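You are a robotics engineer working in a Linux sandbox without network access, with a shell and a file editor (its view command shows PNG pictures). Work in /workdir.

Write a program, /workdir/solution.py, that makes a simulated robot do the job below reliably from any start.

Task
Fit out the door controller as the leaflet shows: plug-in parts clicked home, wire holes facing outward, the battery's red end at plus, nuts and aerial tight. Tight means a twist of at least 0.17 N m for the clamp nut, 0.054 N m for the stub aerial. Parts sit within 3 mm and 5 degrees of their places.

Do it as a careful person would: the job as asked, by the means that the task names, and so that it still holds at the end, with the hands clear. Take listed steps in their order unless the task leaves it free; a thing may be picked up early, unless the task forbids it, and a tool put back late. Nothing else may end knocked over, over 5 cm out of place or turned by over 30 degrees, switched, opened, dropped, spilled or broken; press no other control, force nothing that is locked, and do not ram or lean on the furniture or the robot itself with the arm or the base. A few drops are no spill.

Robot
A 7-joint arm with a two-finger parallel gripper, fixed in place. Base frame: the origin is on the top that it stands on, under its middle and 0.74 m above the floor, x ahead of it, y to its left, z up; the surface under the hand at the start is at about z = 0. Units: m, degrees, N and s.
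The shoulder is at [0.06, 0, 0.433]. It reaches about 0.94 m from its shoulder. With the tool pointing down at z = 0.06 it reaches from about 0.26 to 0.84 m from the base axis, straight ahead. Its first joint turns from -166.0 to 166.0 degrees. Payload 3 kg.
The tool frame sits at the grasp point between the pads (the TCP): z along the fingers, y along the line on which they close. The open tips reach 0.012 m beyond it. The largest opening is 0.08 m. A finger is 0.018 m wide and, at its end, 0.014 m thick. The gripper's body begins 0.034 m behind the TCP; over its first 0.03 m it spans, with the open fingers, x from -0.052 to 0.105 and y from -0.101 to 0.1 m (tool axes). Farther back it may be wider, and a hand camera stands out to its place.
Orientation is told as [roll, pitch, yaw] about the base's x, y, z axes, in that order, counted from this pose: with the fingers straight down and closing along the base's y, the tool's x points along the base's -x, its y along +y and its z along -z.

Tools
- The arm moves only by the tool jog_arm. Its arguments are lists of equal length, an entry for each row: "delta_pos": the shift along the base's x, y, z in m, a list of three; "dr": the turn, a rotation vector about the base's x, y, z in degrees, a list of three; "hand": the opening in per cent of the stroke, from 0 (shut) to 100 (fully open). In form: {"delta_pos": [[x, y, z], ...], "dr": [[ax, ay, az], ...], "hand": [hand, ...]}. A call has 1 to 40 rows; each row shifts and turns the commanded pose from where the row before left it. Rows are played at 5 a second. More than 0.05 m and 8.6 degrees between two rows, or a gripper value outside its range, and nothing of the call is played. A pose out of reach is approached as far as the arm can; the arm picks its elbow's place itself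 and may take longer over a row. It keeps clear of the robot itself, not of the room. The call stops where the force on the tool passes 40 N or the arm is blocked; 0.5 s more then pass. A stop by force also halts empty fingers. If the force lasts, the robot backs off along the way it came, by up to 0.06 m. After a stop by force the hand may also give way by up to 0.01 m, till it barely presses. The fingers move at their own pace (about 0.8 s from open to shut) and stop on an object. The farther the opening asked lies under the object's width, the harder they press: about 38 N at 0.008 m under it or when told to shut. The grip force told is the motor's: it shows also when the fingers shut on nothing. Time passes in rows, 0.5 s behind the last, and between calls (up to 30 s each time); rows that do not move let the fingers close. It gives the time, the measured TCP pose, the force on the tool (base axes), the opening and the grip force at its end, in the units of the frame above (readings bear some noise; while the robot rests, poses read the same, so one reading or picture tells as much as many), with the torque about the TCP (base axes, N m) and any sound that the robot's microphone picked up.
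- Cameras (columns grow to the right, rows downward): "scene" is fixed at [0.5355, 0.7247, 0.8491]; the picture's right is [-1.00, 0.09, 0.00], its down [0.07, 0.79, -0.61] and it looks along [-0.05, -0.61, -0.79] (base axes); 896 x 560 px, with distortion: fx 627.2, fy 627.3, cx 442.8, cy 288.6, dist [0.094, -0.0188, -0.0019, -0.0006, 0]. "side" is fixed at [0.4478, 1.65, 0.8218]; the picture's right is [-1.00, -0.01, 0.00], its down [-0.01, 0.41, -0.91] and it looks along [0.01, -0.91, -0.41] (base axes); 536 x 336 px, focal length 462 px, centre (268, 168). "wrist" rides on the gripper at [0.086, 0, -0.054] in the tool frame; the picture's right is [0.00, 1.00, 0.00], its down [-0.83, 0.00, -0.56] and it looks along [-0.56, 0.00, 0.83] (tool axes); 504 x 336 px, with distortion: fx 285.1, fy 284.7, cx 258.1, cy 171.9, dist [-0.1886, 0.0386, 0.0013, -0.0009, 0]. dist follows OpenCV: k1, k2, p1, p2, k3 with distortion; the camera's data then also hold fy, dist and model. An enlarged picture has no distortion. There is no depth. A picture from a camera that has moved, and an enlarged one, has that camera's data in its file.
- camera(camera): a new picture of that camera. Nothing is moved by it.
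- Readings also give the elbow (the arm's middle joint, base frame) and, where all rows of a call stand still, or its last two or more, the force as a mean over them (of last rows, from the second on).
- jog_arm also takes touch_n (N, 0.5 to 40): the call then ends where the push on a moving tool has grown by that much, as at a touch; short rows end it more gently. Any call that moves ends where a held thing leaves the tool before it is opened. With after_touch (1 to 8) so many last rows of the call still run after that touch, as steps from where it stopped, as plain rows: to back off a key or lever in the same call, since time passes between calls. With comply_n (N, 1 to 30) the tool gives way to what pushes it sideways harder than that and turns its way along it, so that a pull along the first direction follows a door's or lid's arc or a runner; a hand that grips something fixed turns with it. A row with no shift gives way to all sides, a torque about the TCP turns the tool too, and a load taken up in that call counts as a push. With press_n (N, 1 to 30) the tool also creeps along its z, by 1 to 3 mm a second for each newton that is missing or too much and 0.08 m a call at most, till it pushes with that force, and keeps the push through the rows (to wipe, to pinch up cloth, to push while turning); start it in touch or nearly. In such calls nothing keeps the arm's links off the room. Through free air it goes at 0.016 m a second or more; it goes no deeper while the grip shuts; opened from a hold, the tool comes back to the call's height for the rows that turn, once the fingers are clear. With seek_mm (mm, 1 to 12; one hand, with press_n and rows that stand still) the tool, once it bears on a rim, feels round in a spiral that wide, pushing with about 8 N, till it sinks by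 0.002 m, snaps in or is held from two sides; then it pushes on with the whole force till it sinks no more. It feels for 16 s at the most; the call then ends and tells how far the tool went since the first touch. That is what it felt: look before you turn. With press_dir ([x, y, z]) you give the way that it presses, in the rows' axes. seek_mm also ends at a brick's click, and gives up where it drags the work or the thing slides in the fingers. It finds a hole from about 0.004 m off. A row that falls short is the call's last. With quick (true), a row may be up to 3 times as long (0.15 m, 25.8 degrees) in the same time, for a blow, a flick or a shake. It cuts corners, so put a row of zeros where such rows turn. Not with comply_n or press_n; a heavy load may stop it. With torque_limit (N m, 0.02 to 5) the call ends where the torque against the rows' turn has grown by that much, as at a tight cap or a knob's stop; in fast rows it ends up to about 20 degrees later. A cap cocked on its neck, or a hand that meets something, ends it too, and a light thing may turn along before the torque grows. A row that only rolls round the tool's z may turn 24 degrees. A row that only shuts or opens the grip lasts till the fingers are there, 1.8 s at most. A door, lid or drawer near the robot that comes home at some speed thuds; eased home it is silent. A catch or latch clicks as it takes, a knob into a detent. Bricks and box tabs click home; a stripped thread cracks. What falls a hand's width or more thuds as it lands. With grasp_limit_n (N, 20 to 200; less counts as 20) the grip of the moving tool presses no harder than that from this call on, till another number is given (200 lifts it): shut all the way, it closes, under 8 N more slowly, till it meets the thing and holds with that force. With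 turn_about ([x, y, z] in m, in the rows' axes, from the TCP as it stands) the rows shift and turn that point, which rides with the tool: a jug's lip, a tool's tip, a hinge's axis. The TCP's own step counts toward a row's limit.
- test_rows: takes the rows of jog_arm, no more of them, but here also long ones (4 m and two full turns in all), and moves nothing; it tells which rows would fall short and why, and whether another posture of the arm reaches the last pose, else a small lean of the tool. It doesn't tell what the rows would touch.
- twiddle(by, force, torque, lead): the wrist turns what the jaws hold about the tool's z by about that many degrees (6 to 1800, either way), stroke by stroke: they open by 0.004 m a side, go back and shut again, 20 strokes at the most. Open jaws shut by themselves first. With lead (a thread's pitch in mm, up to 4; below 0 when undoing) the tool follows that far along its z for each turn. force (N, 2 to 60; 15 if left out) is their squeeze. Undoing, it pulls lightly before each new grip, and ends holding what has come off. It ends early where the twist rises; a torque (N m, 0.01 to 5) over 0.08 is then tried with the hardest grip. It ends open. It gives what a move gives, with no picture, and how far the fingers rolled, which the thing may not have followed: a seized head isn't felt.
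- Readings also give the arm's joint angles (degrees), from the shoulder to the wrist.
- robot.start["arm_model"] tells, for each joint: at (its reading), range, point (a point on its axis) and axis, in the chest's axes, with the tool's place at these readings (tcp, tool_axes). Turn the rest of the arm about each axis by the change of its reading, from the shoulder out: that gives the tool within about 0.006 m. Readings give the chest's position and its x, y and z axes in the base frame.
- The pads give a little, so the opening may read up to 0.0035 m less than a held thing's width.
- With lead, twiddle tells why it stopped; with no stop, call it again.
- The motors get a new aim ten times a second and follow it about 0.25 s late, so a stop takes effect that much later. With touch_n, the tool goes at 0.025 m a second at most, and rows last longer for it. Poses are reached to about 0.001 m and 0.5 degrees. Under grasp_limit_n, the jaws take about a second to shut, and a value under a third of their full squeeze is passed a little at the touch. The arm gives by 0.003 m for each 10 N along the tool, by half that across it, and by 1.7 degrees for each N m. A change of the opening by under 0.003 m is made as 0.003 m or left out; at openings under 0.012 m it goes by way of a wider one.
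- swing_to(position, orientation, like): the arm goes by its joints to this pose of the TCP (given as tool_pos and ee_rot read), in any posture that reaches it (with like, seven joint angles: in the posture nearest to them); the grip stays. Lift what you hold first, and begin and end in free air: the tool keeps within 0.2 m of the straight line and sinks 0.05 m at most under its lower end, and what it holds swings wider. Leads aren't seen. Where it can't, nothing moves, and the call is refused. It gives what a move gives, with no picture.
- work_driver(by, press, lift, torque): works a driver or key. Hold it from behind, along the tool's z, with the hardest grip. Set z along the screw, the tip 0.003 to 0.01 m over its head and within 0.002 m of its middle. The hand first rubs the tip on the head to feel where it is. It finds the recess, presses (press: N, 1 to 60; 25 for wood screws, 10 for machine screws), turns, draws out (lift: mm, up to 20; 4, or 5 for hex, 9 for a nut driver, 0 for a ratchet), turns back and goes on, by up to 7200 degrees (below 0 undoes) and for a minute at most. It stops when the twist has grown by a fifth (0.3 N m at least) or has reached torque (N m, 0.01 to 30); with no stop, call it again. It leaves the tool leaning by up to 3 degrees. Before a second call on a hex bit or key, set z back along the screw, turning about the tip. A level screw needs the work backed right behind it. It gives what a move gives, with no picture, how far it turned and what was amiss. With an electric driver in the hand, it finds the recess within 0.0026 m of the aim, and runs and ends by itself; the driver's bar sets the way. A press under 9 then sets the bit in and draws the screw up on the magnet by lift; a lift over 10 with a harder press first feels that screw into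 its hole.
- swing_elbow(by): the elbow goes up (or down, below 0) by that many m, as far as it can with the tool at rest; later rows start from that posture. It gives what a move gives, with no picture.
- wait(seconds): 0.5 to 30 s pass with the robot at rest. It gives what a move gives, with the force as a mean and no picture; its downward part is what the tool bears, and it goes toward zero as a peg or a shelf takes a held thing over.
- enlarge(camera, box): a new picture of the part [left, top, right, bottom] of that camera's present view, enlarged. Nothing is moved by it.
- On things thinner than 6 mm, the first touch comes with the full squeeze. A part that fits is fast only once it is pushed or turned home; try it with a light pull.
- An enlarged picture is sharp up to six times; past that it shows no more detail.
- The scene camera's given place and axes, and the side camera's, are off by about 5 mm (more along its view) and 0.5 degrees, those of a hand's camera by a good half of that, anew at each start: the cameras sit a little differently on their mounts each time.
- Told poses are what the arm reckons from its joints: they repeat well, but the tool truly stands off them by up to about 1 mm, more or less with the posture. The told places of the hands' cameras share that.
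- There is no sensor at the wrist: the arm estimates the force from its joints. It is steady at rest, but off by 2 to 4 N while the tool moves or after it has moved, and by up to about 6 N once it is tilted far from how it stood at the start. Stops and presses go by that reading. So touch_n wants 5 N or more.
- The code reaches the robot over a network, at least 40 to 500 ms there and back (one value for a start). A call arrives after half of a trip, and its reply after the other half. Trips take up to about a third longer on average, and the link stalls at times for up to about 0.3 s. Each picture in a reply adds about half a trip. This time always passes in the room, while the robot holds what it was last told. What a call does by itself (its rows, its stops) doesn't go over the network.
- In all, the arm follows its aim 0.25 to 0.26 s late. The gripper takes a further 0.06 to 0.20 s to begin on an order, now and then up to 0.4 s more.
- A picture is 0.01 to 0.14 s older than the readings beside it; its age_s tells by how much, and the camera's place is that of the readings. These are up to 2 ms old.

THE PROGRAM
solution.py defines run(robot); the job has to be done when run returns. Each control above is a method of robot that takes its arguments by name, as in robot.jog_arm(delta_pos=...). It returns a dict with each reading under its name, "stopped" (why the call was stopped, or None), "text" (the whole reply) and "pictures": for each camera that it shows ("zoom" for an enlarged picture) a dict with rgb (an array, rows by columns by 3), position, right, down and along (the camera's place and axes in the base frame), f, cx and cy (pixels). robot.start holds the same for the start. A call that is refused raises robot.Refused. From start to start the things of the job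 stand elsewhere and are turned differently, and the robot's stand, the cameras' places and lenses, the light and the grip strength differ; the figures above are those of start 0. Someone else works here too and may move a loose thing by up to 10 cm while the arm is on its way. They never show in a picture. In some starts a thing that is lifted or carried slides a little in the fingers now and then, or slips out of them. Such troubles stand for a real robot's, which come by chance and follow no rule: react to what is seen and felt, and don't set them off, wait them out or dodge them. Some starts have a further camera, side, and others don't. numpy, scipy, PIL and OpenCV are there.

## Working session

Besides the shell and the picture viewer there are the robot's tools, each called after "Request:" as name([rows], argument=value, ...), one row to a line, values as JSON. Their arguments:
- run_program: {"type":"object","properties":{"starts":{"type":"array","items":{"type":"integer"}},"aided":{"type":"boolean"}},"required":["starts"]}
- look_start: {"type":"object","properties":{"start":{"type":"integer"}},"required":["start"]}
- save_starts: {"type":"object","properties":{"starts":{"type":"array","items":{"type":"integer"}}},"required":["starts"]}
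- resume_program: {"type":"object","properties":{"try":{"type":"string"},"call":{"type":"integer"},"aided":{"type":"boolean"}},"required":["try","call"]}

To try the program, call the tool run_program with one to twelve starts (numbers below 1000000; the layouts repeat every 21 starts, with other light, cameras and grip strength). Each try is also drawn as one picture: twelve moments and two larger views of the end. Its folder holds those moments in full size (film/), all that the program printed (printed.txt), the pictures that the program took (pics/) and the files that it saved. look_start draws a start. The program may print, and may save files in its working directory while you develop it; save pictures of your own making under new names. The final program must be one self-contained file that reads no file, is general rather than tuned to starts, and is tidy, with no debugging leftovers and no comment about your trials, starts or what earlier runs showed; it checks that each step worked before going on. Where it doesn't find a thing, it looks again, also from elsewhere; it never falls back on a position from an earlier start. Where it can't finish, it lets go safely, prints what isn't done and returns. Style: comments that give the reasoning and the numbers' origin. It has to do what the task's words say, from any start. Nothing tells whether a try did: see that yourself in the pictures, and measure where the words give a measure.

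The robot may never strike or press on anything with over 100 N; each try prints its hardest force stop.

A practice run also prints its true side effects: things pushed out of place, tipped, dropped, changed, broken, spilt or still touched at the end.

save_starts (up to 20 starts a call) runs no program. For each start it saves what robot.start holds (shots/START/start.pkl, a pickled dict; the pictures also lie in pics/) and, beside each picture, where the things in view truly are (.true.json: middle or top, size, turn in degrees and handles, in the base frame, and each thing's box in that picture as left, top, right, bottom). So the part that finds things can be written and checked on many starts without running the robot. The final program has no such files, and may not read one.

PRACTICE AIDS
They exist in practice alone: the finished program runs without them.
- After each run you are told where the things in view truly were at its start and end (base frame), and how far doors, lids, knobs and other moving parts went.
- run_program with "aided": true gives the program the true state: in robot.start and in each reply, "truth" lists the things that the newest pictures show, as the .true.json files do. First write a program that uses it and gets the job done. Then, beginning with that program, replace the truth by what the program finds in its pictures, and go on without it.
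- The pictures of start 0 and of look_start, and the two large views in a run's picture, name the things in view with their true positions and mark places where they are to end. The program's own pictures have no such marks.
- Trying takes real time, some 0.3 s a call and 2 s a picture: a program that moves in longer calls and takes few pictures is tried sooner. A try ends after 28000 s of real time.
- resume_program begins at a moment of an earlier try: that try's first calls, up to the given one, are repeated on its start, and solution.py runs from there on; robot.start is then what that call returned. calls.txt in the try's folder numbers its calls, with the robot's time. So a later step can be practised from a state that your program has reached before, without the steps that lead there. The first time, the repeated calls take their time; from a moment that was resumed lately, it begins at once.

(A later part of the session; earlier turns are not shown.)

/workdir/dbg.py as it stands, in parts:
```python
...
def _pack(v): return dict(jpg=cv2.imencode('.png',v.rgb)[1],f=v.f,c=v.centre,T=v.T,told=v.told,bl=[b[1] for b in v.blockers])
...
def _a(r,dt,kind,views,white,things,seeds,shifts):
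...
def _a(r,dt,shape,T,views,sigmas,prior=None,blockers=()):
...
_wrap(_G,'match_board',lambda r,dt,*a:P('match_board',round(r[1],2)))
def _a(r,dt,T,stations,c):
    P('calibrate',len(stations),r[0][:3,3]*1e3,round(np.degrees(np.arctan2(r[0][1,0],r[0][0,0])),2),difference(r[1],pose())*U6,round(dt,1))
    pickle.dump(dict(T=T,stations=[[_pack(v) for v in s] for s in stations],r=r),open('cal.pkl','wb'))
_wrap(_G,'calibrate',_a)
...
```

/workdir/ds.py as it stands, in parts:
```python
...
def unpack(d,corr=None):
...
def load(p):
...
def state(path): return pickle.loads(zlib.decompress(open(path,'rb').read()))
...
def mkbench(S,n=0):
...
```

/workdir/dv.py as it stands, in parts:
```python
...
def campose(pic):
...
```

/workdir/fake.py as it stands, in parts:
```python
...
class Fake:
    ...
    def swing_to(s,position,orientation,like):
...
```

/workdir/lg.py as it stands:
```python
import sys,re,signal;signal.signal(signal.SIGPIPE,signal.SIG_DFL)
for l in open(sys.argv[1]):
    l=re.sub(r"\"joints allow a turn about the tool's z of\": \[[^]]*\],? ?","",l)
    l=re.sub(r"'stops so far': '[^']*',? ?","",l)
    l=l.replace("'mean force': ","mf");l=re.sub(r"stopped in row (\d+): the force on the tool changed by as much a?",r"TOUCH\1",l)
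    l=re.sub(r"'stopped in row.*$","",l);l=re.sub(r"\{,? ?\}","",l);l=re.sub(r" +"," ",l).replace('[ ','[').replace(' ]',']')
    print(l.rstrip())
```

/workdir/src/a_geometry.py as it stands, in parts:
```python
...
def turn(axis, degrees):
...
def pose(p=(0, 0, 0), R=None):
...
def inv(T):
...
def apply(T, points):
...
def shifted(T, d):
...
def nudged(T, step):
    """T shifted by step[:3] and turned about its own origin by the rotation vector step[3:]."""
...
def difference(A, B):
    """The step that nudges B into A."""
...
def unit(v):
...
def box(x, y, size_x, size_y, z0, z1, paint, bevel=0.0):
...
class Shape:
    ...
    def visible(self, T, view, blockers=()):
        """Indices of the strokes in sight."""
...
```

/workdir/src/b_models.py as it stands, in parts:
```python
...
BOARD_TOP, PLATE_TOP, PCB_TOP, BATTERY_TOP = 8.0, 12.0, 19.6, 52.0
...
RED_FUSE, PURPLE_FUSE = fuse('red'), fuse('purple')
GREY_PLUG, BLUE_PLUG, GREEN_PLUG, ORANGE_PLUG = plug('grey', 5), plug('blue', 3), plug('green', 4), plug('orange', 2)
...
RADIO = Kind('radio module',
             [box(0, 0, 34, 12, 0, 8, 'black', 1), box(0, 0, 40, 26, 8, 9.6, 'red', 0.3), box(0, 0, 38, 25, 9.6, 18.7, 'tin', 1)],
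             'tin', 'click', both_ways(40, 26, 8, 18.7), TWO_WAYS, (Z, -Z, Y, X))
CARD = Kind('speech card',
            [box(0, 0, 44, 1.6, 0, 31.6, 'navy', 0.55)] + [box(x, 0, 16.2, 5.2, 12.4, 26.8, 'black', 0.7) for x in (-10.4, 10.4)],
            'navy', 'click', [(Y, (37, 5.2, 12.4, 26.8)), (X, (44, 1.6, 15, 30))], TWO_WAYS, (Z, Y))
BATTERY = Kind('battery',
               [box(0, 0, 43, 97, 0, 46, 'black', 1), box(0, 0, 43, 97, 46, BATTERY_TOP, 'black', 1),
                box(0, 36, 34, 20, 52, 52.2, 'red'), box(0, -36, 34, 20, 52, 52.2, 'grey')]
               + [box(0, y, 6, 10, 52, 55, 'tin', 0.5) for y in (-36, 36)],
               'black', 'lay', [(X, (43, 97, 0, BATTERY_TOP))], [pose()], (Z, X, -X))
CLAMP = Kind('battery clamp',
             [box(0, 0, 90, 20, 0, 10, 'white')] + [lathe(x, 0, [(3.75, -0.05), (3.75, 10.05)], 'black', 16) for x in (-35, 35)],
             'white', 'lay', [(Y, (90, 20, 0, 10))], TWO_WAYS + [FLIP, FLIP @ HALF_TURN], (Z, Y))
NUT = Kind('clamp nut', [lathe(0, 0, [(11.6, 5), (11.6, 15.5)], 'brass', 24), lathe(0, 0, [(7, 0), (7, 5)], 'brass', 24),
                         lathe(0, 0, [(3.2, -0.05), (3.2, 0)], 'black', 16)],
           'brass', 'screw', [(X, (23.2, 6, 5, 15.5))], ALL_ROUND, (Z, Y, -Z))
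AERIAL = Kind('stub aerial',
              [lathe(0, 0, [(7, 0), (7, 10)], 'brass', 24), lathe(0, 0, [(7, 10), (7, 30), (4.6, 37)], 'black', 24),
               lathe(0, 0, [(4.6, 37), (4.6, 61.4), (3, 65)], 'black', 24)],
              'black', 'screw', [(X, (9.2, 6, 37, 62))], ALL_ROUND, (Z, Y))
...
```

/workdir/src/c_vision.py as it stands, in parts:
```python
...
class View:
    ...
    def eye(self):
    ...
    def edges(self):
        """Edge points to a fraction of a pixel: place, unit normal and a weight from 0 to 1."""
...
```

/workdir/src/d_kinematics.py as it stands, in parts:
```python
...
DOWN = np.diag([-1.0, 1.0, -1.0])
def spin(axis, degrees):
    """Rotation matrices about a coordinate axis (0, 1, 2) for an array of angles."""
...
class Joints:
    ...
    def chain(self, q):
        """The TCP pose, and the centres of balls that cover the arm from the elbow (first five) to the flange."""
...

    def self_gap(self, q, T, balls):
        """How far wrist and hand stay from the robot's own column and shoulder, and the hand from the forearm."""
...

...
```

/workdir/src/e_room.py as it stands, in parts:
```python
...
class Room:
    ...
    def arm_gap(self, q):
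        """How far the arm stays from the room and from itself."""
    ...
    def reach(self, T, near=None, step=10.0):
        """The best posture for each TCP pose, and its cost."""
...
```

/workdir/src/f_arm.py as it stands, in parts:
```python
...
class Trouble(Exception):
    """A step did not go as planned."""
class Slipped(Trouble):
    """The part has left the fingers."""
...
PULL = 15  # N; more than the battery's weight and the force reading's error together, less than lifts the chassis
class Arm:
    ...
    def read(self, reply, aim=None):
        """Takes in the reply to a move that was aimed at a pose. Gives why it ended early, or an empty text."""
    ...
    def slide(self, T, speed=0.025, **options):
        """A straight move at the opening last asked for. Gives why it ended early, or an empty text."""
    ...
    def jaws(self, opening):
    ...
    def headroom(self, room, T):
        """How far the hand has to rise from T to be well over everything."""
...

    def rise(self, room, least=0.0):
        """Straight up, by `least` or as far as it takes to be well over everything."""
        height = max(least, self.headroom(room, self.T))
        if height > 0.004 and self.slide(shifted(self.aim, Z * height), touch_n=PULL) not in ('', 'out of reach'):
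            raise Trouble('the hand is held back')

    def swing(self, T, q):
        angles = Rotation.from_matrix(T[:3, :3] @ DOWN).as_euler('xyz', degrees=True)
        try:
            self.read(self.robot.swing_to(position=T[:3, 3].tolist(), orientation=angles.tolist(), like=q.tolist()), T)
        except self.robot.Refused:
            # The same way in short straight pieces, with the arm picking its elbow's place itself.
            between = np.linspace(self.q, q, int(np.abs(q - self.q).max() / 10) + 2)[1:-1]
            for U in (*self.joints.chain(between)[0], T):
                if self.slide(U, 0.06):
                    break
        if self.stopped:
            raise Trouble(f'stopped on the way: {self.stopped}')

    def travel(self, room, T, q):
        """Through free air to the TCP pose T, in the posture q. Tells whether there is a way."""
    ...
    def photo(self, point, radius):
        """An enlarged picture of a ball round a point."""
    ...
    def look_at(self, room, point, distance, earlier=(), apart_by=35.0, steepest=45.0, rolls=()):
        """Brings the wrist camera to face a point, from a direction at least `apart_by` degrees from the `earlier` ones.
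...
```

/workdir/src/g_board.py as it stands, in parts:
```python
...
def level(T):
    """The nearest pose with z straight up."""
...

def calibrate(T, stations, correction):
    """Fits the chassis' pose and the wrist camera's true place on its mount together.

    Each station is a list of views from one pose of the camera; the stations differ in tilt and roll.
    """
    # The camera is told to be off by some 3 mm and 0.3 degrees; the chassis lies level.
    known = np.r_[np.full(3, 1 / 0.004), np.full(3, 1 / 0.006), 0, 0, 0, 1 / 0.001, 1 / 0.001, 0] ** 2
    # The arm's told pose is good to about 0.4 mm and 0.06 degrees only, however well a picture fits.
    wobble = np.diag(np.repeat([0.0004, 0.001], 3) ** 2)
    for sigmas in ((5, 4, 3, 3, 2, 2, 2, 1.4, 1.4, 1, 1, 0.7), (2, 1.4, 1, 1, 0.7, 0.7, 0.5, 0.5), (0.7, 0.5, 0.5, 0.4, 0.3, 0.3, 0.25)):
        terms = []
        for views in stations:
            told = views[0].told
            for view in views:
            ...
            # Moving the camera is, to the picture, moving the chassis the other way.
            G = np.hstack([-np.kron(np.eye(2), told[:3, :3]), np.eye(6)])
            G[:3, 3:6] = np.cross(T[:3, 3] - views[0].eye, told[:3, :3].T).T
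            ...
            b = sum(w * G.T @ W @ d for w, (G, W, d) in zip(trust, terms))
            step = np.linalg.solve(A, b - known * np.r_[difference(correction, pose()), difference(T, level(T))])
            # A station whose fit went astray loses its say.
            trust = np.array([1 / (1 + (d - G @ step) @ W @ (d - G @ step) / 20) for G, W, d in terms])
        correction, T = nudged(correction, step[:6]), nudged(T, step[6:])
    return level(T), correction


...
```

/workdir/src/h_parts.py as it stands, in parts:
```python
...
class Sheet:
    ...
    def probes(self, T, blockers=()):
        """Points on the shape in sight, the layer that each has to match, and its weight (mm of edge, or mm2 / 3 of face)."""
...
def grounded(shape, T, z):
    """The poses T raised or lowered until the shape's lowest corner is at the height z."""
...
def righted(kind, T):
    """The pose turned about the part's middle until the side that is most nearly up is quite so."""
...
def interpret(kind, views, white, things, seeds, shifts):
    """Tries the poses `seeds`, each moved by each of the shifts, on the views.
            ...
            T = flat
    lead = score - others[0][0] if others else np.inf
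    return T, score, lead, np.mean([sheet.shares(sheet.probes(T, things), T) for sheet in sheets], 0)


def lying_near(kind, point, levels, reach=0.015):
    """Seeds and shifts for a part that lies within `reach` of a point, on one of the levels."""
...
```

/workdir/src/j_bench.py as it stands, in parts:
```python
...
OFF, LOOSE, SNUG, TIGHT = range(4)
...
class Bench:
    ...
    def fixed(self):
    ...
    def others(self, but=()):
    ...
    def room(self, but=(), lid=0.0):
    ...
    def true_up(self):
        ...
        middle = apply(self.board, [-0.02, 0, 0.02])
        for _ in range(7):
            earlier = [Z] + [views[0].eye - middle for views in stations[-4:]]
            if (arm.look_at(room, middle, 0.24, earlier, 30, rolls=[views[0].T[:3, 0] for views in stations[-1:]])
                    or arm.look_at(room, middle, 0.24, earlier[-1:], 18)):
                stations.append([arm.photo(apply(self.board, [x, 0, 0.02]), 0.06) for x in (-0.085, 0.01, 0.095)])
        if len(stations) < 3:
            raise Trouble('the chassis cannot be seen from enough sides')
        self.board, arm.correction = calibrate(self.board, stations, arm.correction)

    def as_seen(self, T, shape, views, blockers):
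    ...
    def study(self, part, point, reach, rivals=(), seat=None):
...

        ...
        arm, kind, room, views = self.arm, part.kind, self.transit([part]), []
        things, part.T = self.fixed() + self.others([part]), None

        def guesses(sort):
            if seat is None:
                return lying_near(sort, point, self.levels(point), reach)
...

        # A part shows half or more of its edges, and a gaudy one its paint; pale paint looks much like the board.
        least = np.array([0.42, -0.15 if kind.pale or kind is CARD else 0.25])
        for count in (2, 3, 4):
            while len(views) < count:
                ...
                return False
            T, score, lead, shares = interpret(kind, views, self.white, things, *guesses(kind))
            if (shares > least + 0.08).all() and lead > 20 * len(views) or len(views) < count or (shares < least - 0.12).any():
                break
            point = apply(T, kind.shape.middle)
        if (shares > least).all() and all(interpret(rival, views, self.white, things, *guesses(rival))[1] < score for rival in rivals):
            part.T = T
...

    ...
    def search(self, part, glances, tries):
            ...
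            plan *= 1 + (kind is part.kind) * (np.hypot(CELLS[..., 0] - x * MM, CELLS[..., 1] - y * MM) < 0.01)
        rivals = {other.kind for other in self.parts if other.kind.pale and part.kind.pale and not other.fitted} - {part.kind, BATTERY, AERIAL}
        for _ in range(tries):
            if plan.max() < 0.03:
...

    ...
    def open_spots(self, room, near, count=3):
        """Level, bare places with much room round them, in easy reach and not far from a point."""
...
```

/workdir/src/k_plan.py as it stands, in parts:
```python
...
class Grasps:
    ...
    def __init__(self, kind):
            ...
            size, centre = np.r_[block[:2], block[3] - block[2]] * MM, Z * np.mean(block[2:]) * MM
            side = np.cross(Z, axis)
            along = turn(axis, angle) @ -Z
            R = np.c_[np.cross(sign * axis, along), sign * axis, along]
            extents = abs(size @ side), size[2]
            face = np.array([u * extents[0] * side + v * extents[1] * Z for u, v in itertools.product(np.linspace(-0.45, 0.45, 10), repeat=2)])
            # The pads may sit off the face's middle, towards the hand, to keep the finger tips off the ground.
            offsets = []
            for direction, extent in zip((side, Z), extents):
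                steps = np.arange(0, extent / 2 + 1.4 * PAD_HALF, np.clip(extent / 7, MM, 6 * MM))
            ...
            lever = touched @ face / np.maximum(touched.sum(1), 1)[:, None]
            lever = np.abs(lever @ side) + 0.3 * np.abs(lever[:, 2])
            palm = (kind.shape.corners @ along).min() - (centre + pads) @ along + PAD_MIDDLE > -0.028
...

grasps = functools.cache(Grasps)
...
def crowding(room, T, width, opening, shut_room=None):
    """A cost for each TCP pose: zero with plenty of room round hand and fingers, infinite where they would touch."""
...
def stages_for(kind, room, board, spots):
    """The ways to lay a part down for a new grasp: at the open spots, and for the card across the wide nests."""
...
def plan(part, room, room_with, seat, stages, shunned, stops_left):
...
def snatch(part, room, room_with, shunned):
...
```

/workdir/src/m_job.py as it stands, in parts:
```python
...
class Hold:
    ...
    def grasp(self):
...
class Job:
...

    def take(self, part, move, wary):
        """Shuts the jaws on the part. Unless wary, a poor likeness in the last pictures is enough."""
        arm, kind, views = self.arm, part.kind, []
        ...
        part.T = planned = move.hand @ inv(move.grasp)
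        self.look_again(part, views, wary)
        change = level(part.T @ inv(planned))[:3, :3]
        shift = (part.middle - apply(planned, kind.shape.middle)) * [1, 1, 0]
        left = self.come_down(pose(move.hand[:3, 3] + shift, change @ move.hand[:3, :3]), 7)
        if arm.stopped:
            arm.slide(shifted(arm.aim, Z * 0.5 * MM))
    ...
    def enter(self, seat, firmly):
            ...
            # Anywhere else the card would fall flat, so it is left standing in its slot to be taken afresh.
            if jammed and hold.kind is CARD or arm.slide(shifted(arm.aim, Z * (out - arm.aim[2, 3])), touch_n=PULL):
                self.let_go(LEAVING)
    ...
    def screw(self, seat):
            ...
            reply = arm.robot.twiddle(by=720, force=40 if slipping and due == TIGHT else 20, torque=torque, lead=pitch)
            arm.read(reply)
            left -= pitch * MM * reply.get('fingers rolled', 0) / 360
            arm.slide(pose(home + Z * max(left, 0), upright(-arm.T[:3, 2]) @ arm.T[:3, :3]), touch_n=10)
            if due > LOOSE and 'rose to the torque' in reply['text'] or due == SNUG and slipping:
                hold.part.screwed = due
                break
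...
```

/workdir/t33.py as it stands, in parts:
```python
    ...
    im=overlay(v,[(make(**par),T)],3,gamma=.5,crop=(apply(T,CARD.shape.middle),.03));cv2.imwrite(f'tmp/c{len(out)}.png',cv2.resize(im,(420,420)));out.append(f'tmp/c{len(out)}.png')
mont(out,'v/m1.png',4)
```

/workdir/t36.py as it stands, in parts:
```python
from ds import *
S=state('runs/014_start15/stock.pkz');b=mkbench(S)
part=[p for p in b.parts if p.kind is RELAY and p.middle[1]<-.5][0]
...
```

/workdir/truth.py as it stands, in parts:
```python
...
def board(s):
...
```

```bash
cd /workdir; python3 - <<'E'
import re
def sub(f,a,b,n=1):
    s=open(f).read();assert s.count(a)==n,(f,a,s.count(a));open(f,'w').write(s.replace(a,b))
# --- swings
sub('src/f_arm.py','''    def swing(self, T, q):
        angles = Rotation.from_matrix(T[:3, :3] @ DOWN).as_euler('xyz', degrees=True)
        try:
            self.read(self.robot.swing_to(position=T[:3, 3].tolist(), orientation=angles.tolist(), like=q.tolist()), T)
        except self.robot.Refused:
            # The same way in short straight pieces, with the arm picking its elbow's place itself.
            between = np.linspace(self.q, q, int(np.abs(q - self.q).max() / 10) + 2)[1:-1]
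            for U in (*self.joints.chain(between)[0], T):
                if self.slide(U, 0.06):
                    break
        if self.stopped:
''','''    def swing(self, T, q, halvings=3):
        angles = Rotation.from_matrix(T[:3, :3] @ DOWN).as_euler('xyz', degrees=True)
        try:
            self.read(self.robot.swing_to(position=T[:3, 3].tolist(), orientation=angles.tolist(), like=q.tolist()), T)
        except self.robot.Refused:
            # A long swing past the straight wrist is refused. So it goes the same way in halves, and at last in a straight line.
            if halvings:
                half = (self.q + q) / 2
                self.swing(self.joints.chain(half)[0], half, halvings - 1)
                self.swing(T, q, halvings - 1)
            else:
                self.slide(T, 0.06)
        if self.stopped:
''')
# --- calibration
sub('src/d_kinematics.py','''    def self_gap(self, q, T, balls):''','''    def leverage(self, q, T):
        """The nudge (6 x 7) that each radian of each joint gives to a pose T which rides on the tool."""
        moved = self.chain(q + 0.01 * np.eye(7))[0] @ inv(self.chain(q)[0]) @ T
        return np.array([difference(U, T) for U in moved]).T / np.radians(0.01)

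    def self_gap(self, q, T, balls):''')
sub('src/g_board.py','''def calibrate(T, stations, correction):''','''def calibrate(T, stations, correction, joints):''')
sub('src/g_board.py','''    Each station is a list of views from one pose of the camera; the stations differ in tilt and roll.
    """
    # The camera is told to be off by some 3 mm and 0.3 degrees; the chassis lies level.
    known = np.r_[np.full(3, 1 / 0.004), np.full(3, 1 / 0.006), 0, 0, 0, 1 / 0.001, 1 / 0.001, 0] ** 2
    # The arm's told pose is good to about 0.4 mm and 0.06 degrees only, however well a picture fits.
    wobble = np.diag(np.repeat([0.0004, 0.001], 3) ** 2)
''','''    Each station is a posture and the views from it; the stations differ in tilt and roll.
    """
    # The camera is told to be off by some 3 mm and 0.3 degrees; the chassis lies level.
    # The joints' zeros are unknowns too: 0.08 degrees on each makes the 1 mm that the tool is told to be off by.
    known = np.r_[np.full(3, 1 / 0.004), np.full(3, 1 / 0.006), 0, 0, 0, 1 / 0.001, 1 / 0.001, 0, np.full(7, 1 / 0.0014)] ** 2
    # However well a picture fits, the model of the chassis is good to about 0.15 mm and 0.08 degrees only.
    wobble = np.diag(np.repeat([0.00015, 0.0014], 3) ** 2)
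''')
sub('src/g_board.py','''        for views in stations:
            told = views[0].told''','''        for q, views in stations:
            told = views[0].told''')
sub('src/g_board.py','''            G = np.hstack([-np.kron(np.eye(2), told[:3, :3]), np.eye(6)])''','''            G = np.hstack([-np.kron(np.eye(2), told[:3, :3]), np.eye(6), -joints.leverage(q, T)])''')
sub('src/g_board.py','''difference(T, level(T))])''','''difference(T, level(T)), np.zeros(7)])''')
sub('src/g_board.py','''        correction, T = nudged(correction, step[:6]), nudged(T, step[6:])
''','''        # The chassis is kept where the arm, as it reckons its own pose, finds it on average.
        correction, T = nudged(correction, step[:6]), nudged(T, np.mean([G[:, 6:] @ step[6:] for G, _, _ in terms], 0))
''')
sub('src/j_bench.py','''        for _ in range(7):
            earlier = [Z] + [views[0].eye - middle for views in stations[-4:]]
            if (arm.look_at(room, middle, 0.24, earlier, 30, rolls=[views[0].T[:3, 0] for views in stations[-1:]])
                    or arm.look_at(room, middle, 0.24, earlier[-1:], 18)):
                stations.append([arm.photo(apply(self.board, [x, 0, 0.02]), 0.06) for x in (-0.085, 0.01, 0.095)])
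        if len(stations) < 3:
            raise Trouble('the chassis cannot be seen from enough sides')
        self.board, arm.correction = calibrate(self.board, stations, arm.correction)
''','''
        def note():
            stations.append((arm.q, [arm.photo(apply(self.board, [x, 0, 0.02]), 0.06) for x in (-0.085, 0.01, 0.095)]))

        for _ in range(7):
            earlier = [Z] + [views[0].eye - middle for _, views in stations[-4:]]
            if (arm.look_at(room, middle, 0.24, earlier, 30, rolls=[views[0].T[:3, 0] for _, views in stations[-1:]])
                    or arm.look_at(room, middle, 0.24, earlier[-1:], 18)):
                note()
        # While only the last joint turns, the arm's own error stays the same, and the camera circles the tool's true axis.
        found, cost = room.reach(pose(middle + Z * 0.11) @ np.array([pose(R=spin(2, yaw) @ DOWN) for yaw in range(0, 360, 15)]))
        circles = np.where(np.arange(7) < 6, found[np.isfinite(cost), None], np.array([[-165], [-45], [75]]))
        for q in circles[(cost[np.isfinite(cost)] + (room.arm_gap(circles) < 0.01).sum(1)).argmin()] if len(circles) else ():
            if arm.travel(room, arm.joints.chain(q)[0], q):
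                note()
        if len(stations) < 3:
            raise Trouble('the chassis cannot be seen from enough sides')
        self.board, arm.correction = calibrate(self.board, stations, arm.correction, arm.joints)
''')
sub('dbg.py','''def _a(r,dt,T,stations,c):''','''def _a(r,dt,T,stations,c,j):''')
sub('dbg.py','''stations=[[_pack(v) for v in s] for s in stations],r=r)''','''stations=[[_pack(v) for v in s] for q,s in stations],q=[q for q,s in stations],r=r)''')
# --- battery
sub('src/b_models.py','''[box(0, 0, 43, 97, 0, 46, 'black', 1), box(0, 0, 43, 97, 46, BATTERY_TOP, 'black', 1),''','''[box(0, 0, 43, 97, 0, 46, 'dark', 1), box(0, 0, 43, 97, 46, BATTERY_TOP, 'black', 1),''')
sub('src/b_models.py','''[(X, (43, 97, 0, BATTERY_TOP))], [pose()], (Z, X, -X))''','''[(axis, (43, 97, 0, BATTERY_TOP)) for axis in (X, Z)], [pose()], (Z, X, -X, Y, -Y, -Z))''')
sub('src/k_plan.py','''            side = np.cross(Z, axis)
            along = turn(axis, angle) @ -Z
''','''            up = X if axis[2] else Z
            side, along = np.cross(up, axis), turn(axis, angle) @ -up
''')
sub('src/k_plan.py','''            extents = abs(size @ side), size[2]
            face = np.array([u * extents[0] * side + v * extents[1] * Z for''','''            extents = abs(size @ side), size @ up
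            face = np.array([u * extents[0] * side + v * extents[1] * up for''')
sub('src/k_plan.py','zip((side, Z), extents)','zip((side, up), extents)')
sub('src/k_plan.py','0.3 * np.abs(lever[:, 2])','0.3 * np.abs(lever @ up)')
# --- acceptance
sub('src/h_parts.py','''    return T, score, lead, np.mean([sheet.shares(sheet.probes(T, things), T) for sheet in sheets], 0)
''','''    # A pose inside something else, as one that is fitted to the leaflet's print, shows too little to be believed.
    in_sight, in_all = (sum(len(shape.visible(T, view, blockers)) for view in views) for blockers in (things, ()))
    shares = np.mean([sheet.shares(sheet.probes(T, things), T) for sheet in sheets], 0)
    return T, score, lead, shares * [min(2 * in_sight / max(in_all, 1), 1), 1]
''')
sub('src/j_bench.py','''        # A part shows half or more of its edges, and a gaudy one its paint; pale paint looks much like the board.
        least = np.array([0.42, -0.15 if kind.pale or kind is CARD else 0.25])
''','''        # Pale paint looks much like the board.
        least_paint = -0.15 if kind.pale or kind is CARD else 0.25
''')
sub('src/j_bench.py','''            T, score, lead, shares = interpret(kind, views, self.white, things, *guesses(kind))
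            if (shares > least + 0.08).all() and lead > 20 * len(views) or len(views) < count or (shares < least - 0.12).any():
                break
            point = apply(T, kind.shape.middle)
        if (shares > least).all() and all(''','''            T, score, lead, (edges, paint) = interpret(kind, views, self.white, things, *guesses(kind))
            # A part shows half or more of its edges. Glare or a mirrored colour can spoil its paint, which more edges make up for.
            margin = edges - 0.42 + min((paint - least_paint) / 3 - 0.02, 0)
            if margin > 0.08 and lead > 20 * len(views) or len(views) < count or margin < -0.12:
                break
            point = apply(T, kind.shape.middle)
        if margin > 0 and all(''')
sub('src/j_bench.py','''        rivals = {other.kind for other in self.parts if other.kind.pale and part.kind.pale and not other.fitted} - {part.kind, BATTERY, AERIAL}
''','''        alike = {RED_FUSE, PURPLE_FUSE} if part.kind in (RED_FUSE, PURPLE_FUSE) else {GREY_PLUG, RADIO, CLAMP} if part.kind.pale else set()
        rivals = alike & {other.kind for other in self.parts if not other.fitted} - {part.kind}
''')
sub('src/j_bench.py','''        things, part.T = self.fixed() + self.others([part]), None
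''','''        things, part.T = self.fixed() + self.others([part]), None
        # The part itself may be standing on end.
        room.lid = max(room.lid, point[2] + kind.shape.size.max() / 2 - 0.02)
''')
E
cat > t46.py <<'E'
from ds import *
import time
np.set_printoptions(precision=2,suppress=True,linewidth=200)
S=state('runs/016_start21/state09.pkz');b=mkbench(S);p=b.parts[10]
D=pickle.load(open(glob.glob('runs/016_start21/d194*.pkl')[0],'rb'));views=[unpack(v) for v in D['views']]
t=time.time();r=interpret(BATTERY,views,D['white'],b.fixed()+b.others([p]),*lying_near(BATTERY,apply(D['T'],BATTERY.shape.middle),[.008]));print(r[1:],r[0][2,:3],time.time()-t)
p.T=r[0];print(len(grasps(BATTERY).T))
lean=lambda H:round(np.degrees(np.arccos(min(-H[2,2],1)))*np.sign(H[2,0]+1e-9))
for stops in (3,2,1,0):
    t=time.time();room,rw,seat=b.room([p]),b.room(),b.board@p.seat
    m=plan(p,room,rw,seat,stages_for(p.kind,room,b.board,b.open_spots(room,seat[:3,3])),[],stops)
    print(m and (m.width,m.grasp[:3,3]*1e3,lean(m.hand),lean(m.goal@m.grasp),m.goal[2,:3],m.seats),time.time()-t)
    if not m or m.seats: break
    p.T=grounded(p.kind.shape,righted(p.kind,m.goal),apply(m.goal,p.kind.shape.corners)[:,2].min())
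print(__import__('resource').getrusage(0).ru_maxrss//1024)
E
OMP_NUM_THREADS=1 python3 t46.py
```

```text
(np.float32(928.0424), np.float32(223.4342), array([0.64, 0.13])) [-1. -0. -0.] 3.167574882507324
13784
(np.float64(0.052000000000000005), array([-20.46,   1.72,  26.  ]), -35, 55, array([0., 1., 0.]), False) 4.763567686080933
(np.float64(0.043000000000000003), array([ 0.  ,  1.72, 52.46]), 55, -35, array([0., 0., 1.]), False) 1.3637216091156006
(np.float64(0.043000000000000003), array([  0., -18.,  41.]), 0, 0, array([0., 0., 1.]), True) 0.7205572128295898
242
```

```bash
cd /workdir; python3 - <<'E'
def sub(f,a,b,n=1):
    s=open(f).read();assert s.count(a)==n,(f,a,s.count(a));open(f,'w').write(s.replace(a,b))
sub('src/m_job.py','''    def take(self, part, move, wary):
''','''    def centre(self, part, move):
        """Shuts the jaws on a nut crosswise, if there is room. Once taken it is then on the tool's axis, and turns without wobbling."""
        arm, hand, room = self.arm, self.arm.aim, self.bench.room([part])
        for sense in (1, -1):
            turns = np.outer(sense * np.arange(0, 91, 10), np.eye(7)[6])
            sweep = hand @ np.array([pose(R=R) for R in spin(2, turns[:, 6])])
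            if (arm.joints.low[6] + 8 < arm.q[6] + 90 * sense < arm.joints.high[6] - 8 and room.arm_gap(arm.q + turns).min() > 0.008
                    and np.isfinite(crowding(room, sweep, move.width, move.opening)).all()):
                if not arm.slide(sweep[-1], touch_n=10):
                    arm.jaws(move.width - 0.003)
                    arm.jaws(move.opening)
                arm.slide(hand)
                part.T = shifted(part.T, (hand[:3, 3] - part.middle) * [1, 1, 0])
                return

    def take(self, part, move, wary):
''')
sub('src/m_job.py','''        self.look_again(part, views, wary)
        self.loose = move.opening
''','''        self.look_again(part, views, wary)
        if kind is NUT and move.seats and not part.screwed and part.T[2, 2] > 0.998:
            self.centre(part, move)
        self.loose = move.opening
''')
sub('src/m_job.py','''            arm.read(reply)
            left -=''','''            arm.read(reply)
            if arm.opening < 0.002:
                hold.part.screwed = OFF
                raise Slipped('the part fell off its thread')
            left -=''')
E
cat > t47.py <<'E'
from ds import *
import time
np.set_printoptions(precision=2,suppress=True,linewidth=200)
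S=state('runs/016_start28/state11.pkz');b=mkbench(S);p=b.parts[12]
D=pickle.load(open(glob.glob('runs/016_start28/d256*.pkl')[0],'rb'));p.T=D['T'];print(apply(inv(b.board),p.middle)*1e3)
lean=lambda H:round(np.degrees(np.arccos(min(-H[2,2],1)))*np.sign(H[2,0]+1e-9))
room,rw,seat=b.room([p]),b.room(),b.board@p.seat
for f in (lambda:plan(p,room,rw,seat,stages_for(p.kind,room,b.board,b.open_spots(room,seat[:3,3])),[],3),lambda:snatch(p,room,rw,[])):
    t=time.time();m=f();print(m and (m.width,m.grasp[:3,3]*1e3,lean(m.hand),m.seats),time.time()-t)
E
OMP_NUM_THREADS=1 python3 t47.py; python3 lg.py runs/016_start30/out.txt | grep -v " fit d" | grep -B24 -A8 "TROUBLE in enter the part is stuck" | cut -c1-170
```

```text
[43.5  -2.31 29.4 ]
None 2.2592060565948486
None 6.537945985794067
339 518 jog {'touch_n': 7} [0. 0. -40.] z 24.8 F [0.3, -0.4, 1.6] o 45.5
340 518 look_again d070 [-0.1 -0.1 -0.2 0.1 0.2 -0.1]
340 518 shares 0.8
343 522 jog {'touch_n': 15} [0. 0. 52.5] z 77.3 F [0.6, -1.2, 0.3] o 36.6
343 522 low_route 5 0.0
349 530 CHECK True [0.78 0.78]
351 533 jog {'touch_n': 8} [0. 0. -17.] z 60.4 F [0.4, -0.6, 0.2] o 36.6
352 533 CHECK True [0.8 0.81]
354 533 as_seen d075 [-0.2 -1.2 -0. 0. -0.1 0.]
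354 533 LINEUP shift [-0.2 -1.2 -0.]
355 534 jog {'touch_n': 10} [-0.2 -1.2 0.] z 60.6 F [0.0, -1.0, 0.3] o 36.6
356 537 jog {'touch_n': 14} [0. 0. -21.] z 50.3 F [0.3, 0.3, 1.8] o 36.6 TOUCH11
356 537 PUSH 14 left 6.2 clicked False
357 539 jog {'touch_n': 24} [0. 0. -14.4] z 50.4 F [0.7, -1.0, 1.1] o 36.6 TOUCH6
357 539 PUSH 24 left 6.3 clicked False
358 540 jog {'touch_n': 15} [0. 0. 4.5] z 54.4 F [0.8, -2.9, 0.3] o 36.6
359 540 CHECK True [0.81 0.82]
360 541 jog {'touch_n': 10} [1.5 0. 0.] z 54.2 F [0.1, -2.4, 0.6] o 36.6
361 542 jog {'touch_n': 14} [0. 0. -16.] z 52.2 F [1.9, -0.8, -0.3] o 36.6 TOUCH6
361 542 PUSH 14 left 8.1 clicked False
362 544 jog {'touch_n': 24} [0. 0. -16.3] z 52.2 F [1.1, -1.0, 0.5] o 36.6 TOUCH6
362 544 PUSH 24 left 8.1 clicked False
363 545 jog {'touch_n': 15} [0. 0. 3.] z 52.0 F [-1.6, -3.6, 5.4] o 36.6 stopped in row 1: the force on the tool passed its limit at
365 548 jog {'touch_n': 15} [0. 0. 28.1] z 80.5 F [1.4, -1.5, -1.1] o 41.4
365 548 TROUBLE in enter the part is stuck
365 548 TROUBLE in seat the part is stuck
366 549 jog {'touch_n': 15} [0. 0. 20.] z 100.5 F [1.0, -1.9, 0.1] o 41.4
366 549 RECOVERED from the part is stuck
372 556 interpret d077 grey plug 2 score -177 lead 999 [0.28 -0.34] [225.3 -65.1 25.2] up [-0.01 0.22 0.98] 0.5
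383 566 interpret d078 grey plug 2 score 402 lead 72 [0.76 0.23] [188.5 -58.7 19.8] up [-0. -0. -1.] 2.7
383 566 interpret d079 battery clamp 2 score -53 lead 27 [0.37 -0.1] [180.4 -45.7 13.7] up [0.14 0.96 -0.24] 1.2
383 566 interpret d080 radio module 2 score 24 lead 35 [0.49 -0.16] [191.2 -58.7 19.4] up [-0.01 0.99 0.15] 1.8
383 566 find_again grey plug True
```

```bash
cd /workdir; python3 - <<'E'
def sub(f,a,b,n=1):
    s=open(f).read();assert s.count(a)==n,(f,a,s.count(a));open(f,'w').write(s.replace(a,b))
sub('src/f_arm.py','''    def rise(self, room, least=0.0):
        """Straight up, by `least` or as far as it takes to be well over everything."""
        height = max(least, self.headroom(room, self.T))
        if height > 0.004 and self.slide(shifted(self.aim, Z * height), touch_n=PULL) not in ('', 'out of reach'):
            raise Trouble('the hand is held back')
''','''    def lift(self, height):
        """Straight up. Tells whether the hand got there; it tries twice, since a single jolt in the force means nothing."""
        T = shifted(self.aim, Z * height)
        return any(self.slide(T, touch_n=PULL) in ('', 'out of reach') for _ in range(2))

    def rise(self, room, least=0.0):
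        """Up by `least`, or as far as it takes to be well over everything."""
        height = max(least, self.headroom(room, self.T))
        if height > 0.004 and not self.lift(height):
            raise Trouble('the hand is held back')
''')
sub('src/m_job.py','''or arm.slide(shifted(arm.aim, Z * (out - arm.aim[2, 3])), touch_n=PULL):''','''or not arm.lift(out - arm.aim[2, 3]):''')
E
./snap.sh fix3
python3 - <<'E'
import json,glob,os
os.chdir('/workdir')
for n in (10,31,15,36):
    for f in glob.glob(f'shots/{n}/pics/*scene.true.json')+glob.glob(f'shots/{n}/*scene.true.json'):
        t=json.load(open(f));t=t['things'] if isinstance(t,dict) else t
        print(n,f);
        for x in t:
            if any(k in x['name'] for k in('red','shirt','cloth','towel','relay')) or not any(k in x['name'] for k in('plug','fuse','card','nut','aerial','batt','radio','chassis')): print('  ',x)
E
ls runs/016_start31 | grep -v "^d" | head -30; ls shots/10 shots/10/pics
```

```text
bak/29_235221_fix3
10 shots/10/pics/000_scene.true.json
   {'name': 'lock relay', 'centre': [0.417, 0.362, 0.015], 'size': [0.028, 0.021, 0.032], 'yaw': 83.0, 'tilt': 89, 'foot_top_z': [0.0, 0.03], 'box': [690, 427, 722, 466]}
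   {'name': 'lock relay', 'centre': [0.405, 0.09, 0.019], 'size': [0.028, 0.021, 0.032], 'yaw': -80.0, 'tilt': 90, 'foot_top_z': [0.008, 0.029], 'box': [464, 393, 488, 411]}
   {'name': 'controller leaflet', 'centre': [0.558, -0.035, 0.133], 'size': [0.42, 0.193, 0.265], 'yaw': -90.0, 'tilt': 0, 'foot_top_z': [0.0, 0.265], 'box': [55, 365, 563, 583]}
   {'name': 'yellow duster', 'centre': [0.567, -0.472, 0.021], 'corners': [[0.511, -0.382, 0.001], [0.461, -0.444, 0.015], [0.571, -0.553, 0.006], [0.652, -0.428, 0.001]], 'top_z': 0.06, 'own_corners': [[0.652, -0.428, 0.001], [0.613, -0.516, 0.001], [0.617, -0.501, 0.003], [0.511, -0.382, 0.001]], 'lies_open': 0.22, 'box': [-29, 398, 71, 535]}
31 shots/31/pics/000_scene.true.json
   {'name': 'lock relay', 'centre': [0.417, 0.362, 0.015], 'size': [0.028, 0.021, 0.032], 'yaw': 83.0, 'tilt': 89, 'foot_top_z': [0.0, 0.03], 'box': [212, 381, 249, 414]}
   {'name': 'lock relay', 'centre': [0.405, 0.09, 0.019], 'size': [0.028, 0.021, 0.032], 'yaw': -80.0, 'tilt': 90, 'foot_top_z': [0.008, 0.029], 'box': [336, 274, 362, 296]}
   {'name': 'red plug-in fuse', 'centre': [0.491, 0.275, 0.005], 'size': [0.019, 0.006, 0.021], 'yaw': -45.0, 'tilt': 89, 'foot_top_z': [0.002, 0.009], 'box': [224, 346, 239, 351]}
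   {'name': 'orange t-shirt', 'centre': [0.567, 0.383, 0.044], 'corners': [[0.63, 0.458, 0.062], [0.477, 0.454, 0.003], [0.502, 0.235, 0.007], [0.652, 0.282, 0.002]], 'top_z': 0.144, 'own_corners': [[0.473, 0.375, 0.004], [0.577, 0.402, 0.002], [0.486, 0.253, 0.01], [0.498, 0.442, 0.001]], 'lies_open': 0.12, 'neck': [0.677, 0.351, 0.004], 'box': [26, 282, 245, 442]}
15 shots/15/pics/000_scene.true.json
   {'name': 'lock relay', 'centre': [0.82, -0.17, 0.014], 'size': [0.028, 0.021, 0.032], 'yaw': -26.0, 'tilt': 75, 'foot_top_z': [0.0, 0.028], 'box': [358, 477, 388, 511]}
   {'name': 'lock relay', 'centre': [0.625, -0.571, 0.011], 'size': [0.028, 0.021, 0.032], 'yaw': 87.0, 'tilt': 90, 'foot_top_z': [0.0, 0.021], 'box': [220, 287, 247, 311]}
   {'name': 'red plug-in fuse', 'centre': [0.668, -0.117, 0.003], 'size': [0.019, 0.006, 0.021], 'yaw': -32.0, 'tilt': 90, 'foot_top_z': [0.0, 0.006], 'box': [445, 414, 461, 430]}
36 shots/36/pics/000_scene.true.json
   {'name': 'lock relay', 'centre': [0.82, -0.17, 0.014], 'size': [0.028, 0.021, 0.032], 'yaw': -26.0, 'tilt': 75, 'foot_top_z': [0.0, 0.028], 'box': [302, 471, 334, 511]}
   {'name': 'lock relay', 'centre': [0.625, -0.571, 0.011], 'size': [0.028, 0.021, 0.032], 'yaw': 87.0, 'tilt': 90, 'foot_top_z': [0.0, 0.021], 'box': [209, 268, 238, 293]}
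   {'name': 'red plug-in fuse', 'centre': [0.668, -0.117, 0.003], 'size': [0.019, 0.006, 0.021], 'yaw': -32.0, 'tilt': 90, 'foot_top_z': [0.0, 0.006], 'box': [420, 423, 437, 440]}
   {'name': 'controller leaflet', 'centre': [0.373, -0.587, 0.133], 'size': [0.42, 0.193, 0.265], 'yaw': -180.0, 'tilt': 0, 'foot_top_z': [0.0, 0.265], 'box': [172, 28, 429, 290]}
cal.pkl
calls.txt
film
film.png
out.txt
pics
printed.txt
solution.py
state00.pkz
state01.pkz
state02.pkz
state03.pkz
state04.pkz
state05.pkz
state06.pkz
state07.pkz
state08.pkz
state09.pkz
state10.pkz
state11.pkz
state12.pkz
state13.pkz
state14.pkz
stock.pkz
texts.txt
truth.txt
shots/10:
pics
start.pkl

shots/10/pics:
000_scene.json
000_scene.png
000_scene.true.json
000_side.json
000_side.png
000_side.true.json
000_wrist.json
000_wrist.png
000_wrist.true.json
```

```bash
cd /workdir; cat > t48.py <<'E'
from ds import *
import sys
d,P=sys.argv[1],np.array(eval(sys.argv[2]));R=float(sys.argv[3])
S=state(d+'/stock.pkz');c=[]
for f in sorted(glob.glob(d+'/pics/*_zoom.json')):
    j=json.load(open(f));T=campose(j)@S['corr'];p=apply(inv(T),P)
    if p[2]<.02: continue
    uv=p[:2]/p[2]*j['f']+[j['cx'],j['cy']]
    if 15<uv[0]<490 and 15<uv[1]<317: c.append((j['f']/p[2],f,uv,unit(T[:3,3]-P)))
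c.sort(key=lambda x:-x[0]);ims=[];used=[]
for s,f,uv,ray in c:
    if any(ray@u>.985 for u in used): continue
    used.append(ray);im=cv2.imread(f.replace('.json','.png'));k=160/(R*s);M=np.array([[k,0,160-k*uv[0]],[0,k,160-k*uv[1]]])
    im=cv2.warpAffine(im,M,(320,320),flags=cv2.INTER_CUBIC);cv2.putText(im,f"{f.split('/')[-1][:4]} {ray.round(1)} {s/1e3:.1f}",(3,14),0,.45,(255,255,255),1);cv2.circle(im,(160,160),2,(255,0,255),-1);ims.append(im)
    if len(ims)==8: break
ims+=[ims[0]*0]*(8-len(ims));cv2.imwrite('v/m1.png',np.vstack([np.hstack(ims[:4]),np.hstack(ims[4:])]))
E
OMP_NUM_THREADS=1 python3 t48.py runs/016_start31 "[.491,.275,.005]" .06; grep -h "red plug-in" runs/016_start31/truth.txt | head -3; python3 -c "
import json
for n in (10,31):
  for c in ('scene','side','wrist'):
    try: t=json.load(open(f'shots/{n}/pics/000_{c}.true.json'))
    except: continue
    t=t['things'] if isinstance(t,dict) else t
    print(n,c,[(x['name'],x['centre'],x.get('top_z')) for x in t if 'top_z' in x or 'red' in x['name']])"
```

```text
10 scene [('yellow duster', [0.567, -0.472, 0.021], 0.06)]
10 side [('yellow duster', [0.567, -0.472, 0.021], 0.06)]
10 wrist [('yellow duster', [0.567, -0.472, 0.021], 0.06)]
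31 scene [('red plug-in fuse', [0.491, 0.275, 0.005], None), ('orange t-shirt', [0.567, 0.383, 0.044], 0.144)]
31 side [('red plug-in fuse', [0.491, 0.275, 0.005], None), ('orange t-shirt', [0.567, 0.383, 0.044], 0.144)]
31 wrist [('red plug-in fuse', [0.491, 0.275, 0.005], None), ('orange t-shirt', [0.567, 0.383, 0.044], 0.144)]
```

View /workdir/v/m1.png

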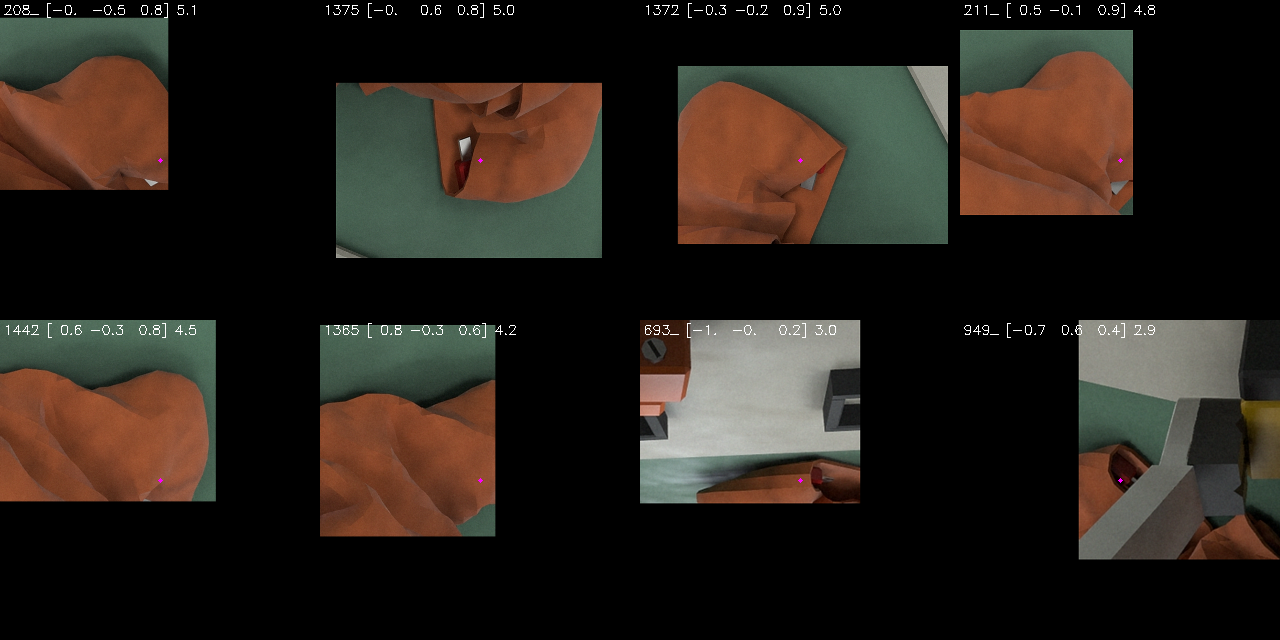

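```bash
cd /workdir; python3 - <<'E'
import json,glob,numpy as np
def things(n):
    o={}
    for f in glob.glob(f'shots/{n}/pics/*.true.json'):
        t=json.load(open(f));t=t['things'] if isinstance(t,dict) else t
        for x in t: o[(x['name'],tuple(x['centre']))]=x
    return list(o.values())
own=('plug','fuse','card','nut','aerial','batt','radio','chassis','relay','leaflet')
for L in range(21):
    row=[]
    for n in (L,L+21):
        T=things(n)
        if not T: continue
        ex=[x for x in T if not any(k in x['name'] for k in own)];parts=[x for x in T if any(k in x['name'] for k in own[:7]+('relay',))]
        s=f'{n}:'
        for x in ex:
            d=min((np.hypot(*(np.array(p['centre'])-x['centre'])[:2]),p['name']) for p in parts)
            s+=f" {x['name']}{x['centre'][:2]} near {d[1].split()[0]} {d[0]:.2f};"
        row.append(s)
    print(' | '.join(row))
E
```

```text
0: | 21:
1: | 22:
2: controller kit board[0.35, -0.305] near speech 0.20; | 23:
3: controller kit board[0.322, 0.11] near red 0.13; | 24: orange t-shirt[0.201, 0.6] near lock 0.21;
4: | 25:
5: | 26:
6: | 27: orange t-shirt[0.567, 0.483] near lock 0.12;
7: | 28:
8: | 29: controller kit board[0.4, -0.255] near lock 0.19;
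9: | 30: orange t-shirt[0.567, 0.383] near lock 0.24;
10: yellow duster[0.567, -0.472] near stub 0.22; | 31: orange t-shirt[0.567, 0.383] near red 0.13;
11: | 32:
12: | 33:
13: orange t-shirt[0.742, -0.059] near purple 0.24; | 34:
14: | 35:
15: | 36:
16: | 37:
17: | 38:
18: | 39:
19:
20:
```

Request:
save_starts(starts=[40,41,42,43,44,45,46,47,48,49,50,51,52,53,54,55,56,57,58,59])

```text
shots/40: start.pkl, pics/000_scene.true.json, pics/000_wrist.true.json, pics/000_side.true.json
shots/41: start.pkl, pics/000_scene.true.json, pics/000_wrist.true.json, pics/000_side.true.json
shots/42: start.pkl, pics/000_scene.true.json, pics/000_wrist.true.json, pics/000_side.true.json
shots/43: start.pkl, pics/000_scene.true.json, pics/000_wrist.true.json, pics/000_side.true.json
shots/44: start.pkl, pics/000_scene.true.json, pics/000_wrist.true.json, pics/000_side.true.json
shots/45: start.pkl, pics/000_scene.true.json, pics/000_wrist.true.json, pics/000_side.true.json
shots/46: start.pkl, pics/000_scene.true.json, pics/000_wrist.true.json, pics/000_side.true.json
shots/47: start.pkl, pics/000_scene.true.json, pics/000_wrist.true.json, pics/000_side.true.json
shots/48: start.pkl, pics/000_scene.true.json, pics/000_wrist.true.json, pics/000_side.true.json
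shots/49: start.pkl, pics/000_scene.true.json, pics/000_wrist.true.json, pics/000_side.true.json
shots/50: start.pkl, pics/000_scene.true.json, pics/000_wrist.true.json, pics/000_side.true.json
shots/51: start.pkl, pics/000_scene.true.json, pics/000_wrist.true.json, pics/000_side.true.json
shots/52: start.pkl, pics/000_scene.true.json, pics/000_wrist.true.json, pics/000_side.true.json
shots/53: start.pkl, pics/000_scene.true.json, pics/000_wrist.true.json, pics/000_side.true.json
shots/54: start.pkl, pics/000_scene.true.json, pics/000_wrist.true.json, pics/000_side.true.json
shots/55: start.pkl, pics/000_scene.true.json, pics/000_wrist.true.json, pics/000_side.true.json
shots/56: start.pkl, pics/000_scene.true.json, pics/000_wrist.true.json, pics/000_side.true.json
shots/57: start.pkl, pics/000_scene.true.json, pics/000_wrist.true.json, pics/000_side.true.json
shots/58: start.pkl, pics/000_scene.true.json, pics/000_wrist.true.json, pics/000_side.true.json
shots/59: start.pkl, pics/000_scene.true.json, pics/000_wrist.true.json, pics/000_side.true.json
```

```bash
cd /workdir; cat > t49.py <<'E'
import json,glob,numpy as np,cv2,pickle
from scipy import ndimage
def things(n):
    o={}
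    for f in glob.glob(f'shots/{n}/pics/*.true.json'):
        t=json.load(open(f));t=t['things'] if isinstance(t,dict) else t
        for x in t: o[(x['name'],tuple(np.round(x['centre'][:2],2)))]=x
    return o
own=('plug','fuse','card','nut','aerial','standby','clamp','radio','relay')
tiles=[]
for n in range(60):
    allp={}
    for m in range(n%21,60,21): allp.update({k:v for k,v in things(m).items() if any(w in k[0] for w in own)})
    mine=things(n);j=json.load(open(f'shots/{n}/pics/000_scene.json'));im=cv2.imread(f'shots/{n}/pics/000_scene.png')
    R=np.array([j['right'],j['down'],j['along']]);K=np.array([[j['f'],0,j['cx']],[0,j.get('fy',j['f']),j['cy']],[0,0,1]])
    def pr(P): return cv2.projectPoints((np.array(P,float).reshape(-1,3)-j['position'])@R.T,np.zeros(3),np.zeros(3),K,np.array(j.get('dist',[0]*5),float))[0].reshape(-1,2)
    hsv=cv2.cvtColor(cv2.GaussianBlur(im,(0,0),1),cv2.COLOR_BGR2HSV).astype(int)
    m=((hsv[...,1]>115)&((hsv[...,0]<35)|(hsv[...,0]>95))&(hsv[...,2]>40)).astype(np.uint8);m=cv2.morphologyEx(m,cv2.MORPH_OPEN,np.ones((23,23),np.uint8))
    dist=ndimage.distance_transform_edt(m==0)-ndimage.distance_transform_edt(m>0) if m.any() else None
    near=[]
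    for k,x in allp.items():
        u,v=pr(x['centre'])[0].astype(int)
        if dist is not None and 0<=u<im.shape[1] and 0<=v<im.shape[0]:
            mm=dist[v,u]*np.linalg.norm(np.array(x['centre'])-j['position'])/j['f']*1e3
            if mm<35: near.append((mm,k,u,v))
    if near:
        mm,k,u,v=min(near);print(n,[(k[0],round(mm),'' if k in mine else 'UNLISTED') for mm,k,u,v in near])
        t=cv2.getRectSubPix(im,(110,110),(float(u),float(v)));t=cv2.resize(t,(220,220),interpolation=cv2.INTER_CUBIC);cv2.circle(t,(110,110),26,(255,0,255),1);cv2.putText(t,f'{n} {k[0][:12]}',(2,14),0,.5,(255,255,255),1);tiles.append(t)
tiles+=[tiles[0]*0]*(-len(tiles)%6);cv2.imwrite('v/m1.png',np.vstack([np.hstack(tiles[i:i+6]) for i in range(0,len(tiles),6)]))
E
python3 t49.py
```

```text
0 [('lock relay', 7, '')]
4 [('battery clamp', 17, ''), ('stub aerial', 32, '')]
6 [('lock relay', 14, '')]
10 [('lock relay', -13, ''), ('red plug-in fuse', -10, 'UNLISTED')]
11 [('lock relay', 2, '')]
13 [('radio module', 22, ''), ('stub aerial', 34, '')]
17 [('radio module', 31, '')]
20 [('battery clamp', 27, '')]
21 [('lock relay', 6, '')]
23 [('battery clamp', 26, '')]
31 [('red plug-in fuse', 8, '')]
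32 [('lock relay', 22, '')]
34 [('radio module', 32, '')]
35 [('purple plug-in fuse', 28, ''), ('stub aerial', 33, '')]
39 [('radio module', 27, '')]
40 [('stub aerial', 26, '')]
42 [('lock relay', 12, '')]
44 [('battery clamp', 29, '')]
48 [('lock relay', 24, '')]
52 [('red plug-in fuse', -12, '')]
55 [('radio module', 23, '')]
57 [('battery clamp', 25, ''), ('stub aerial', 24, '')]
```

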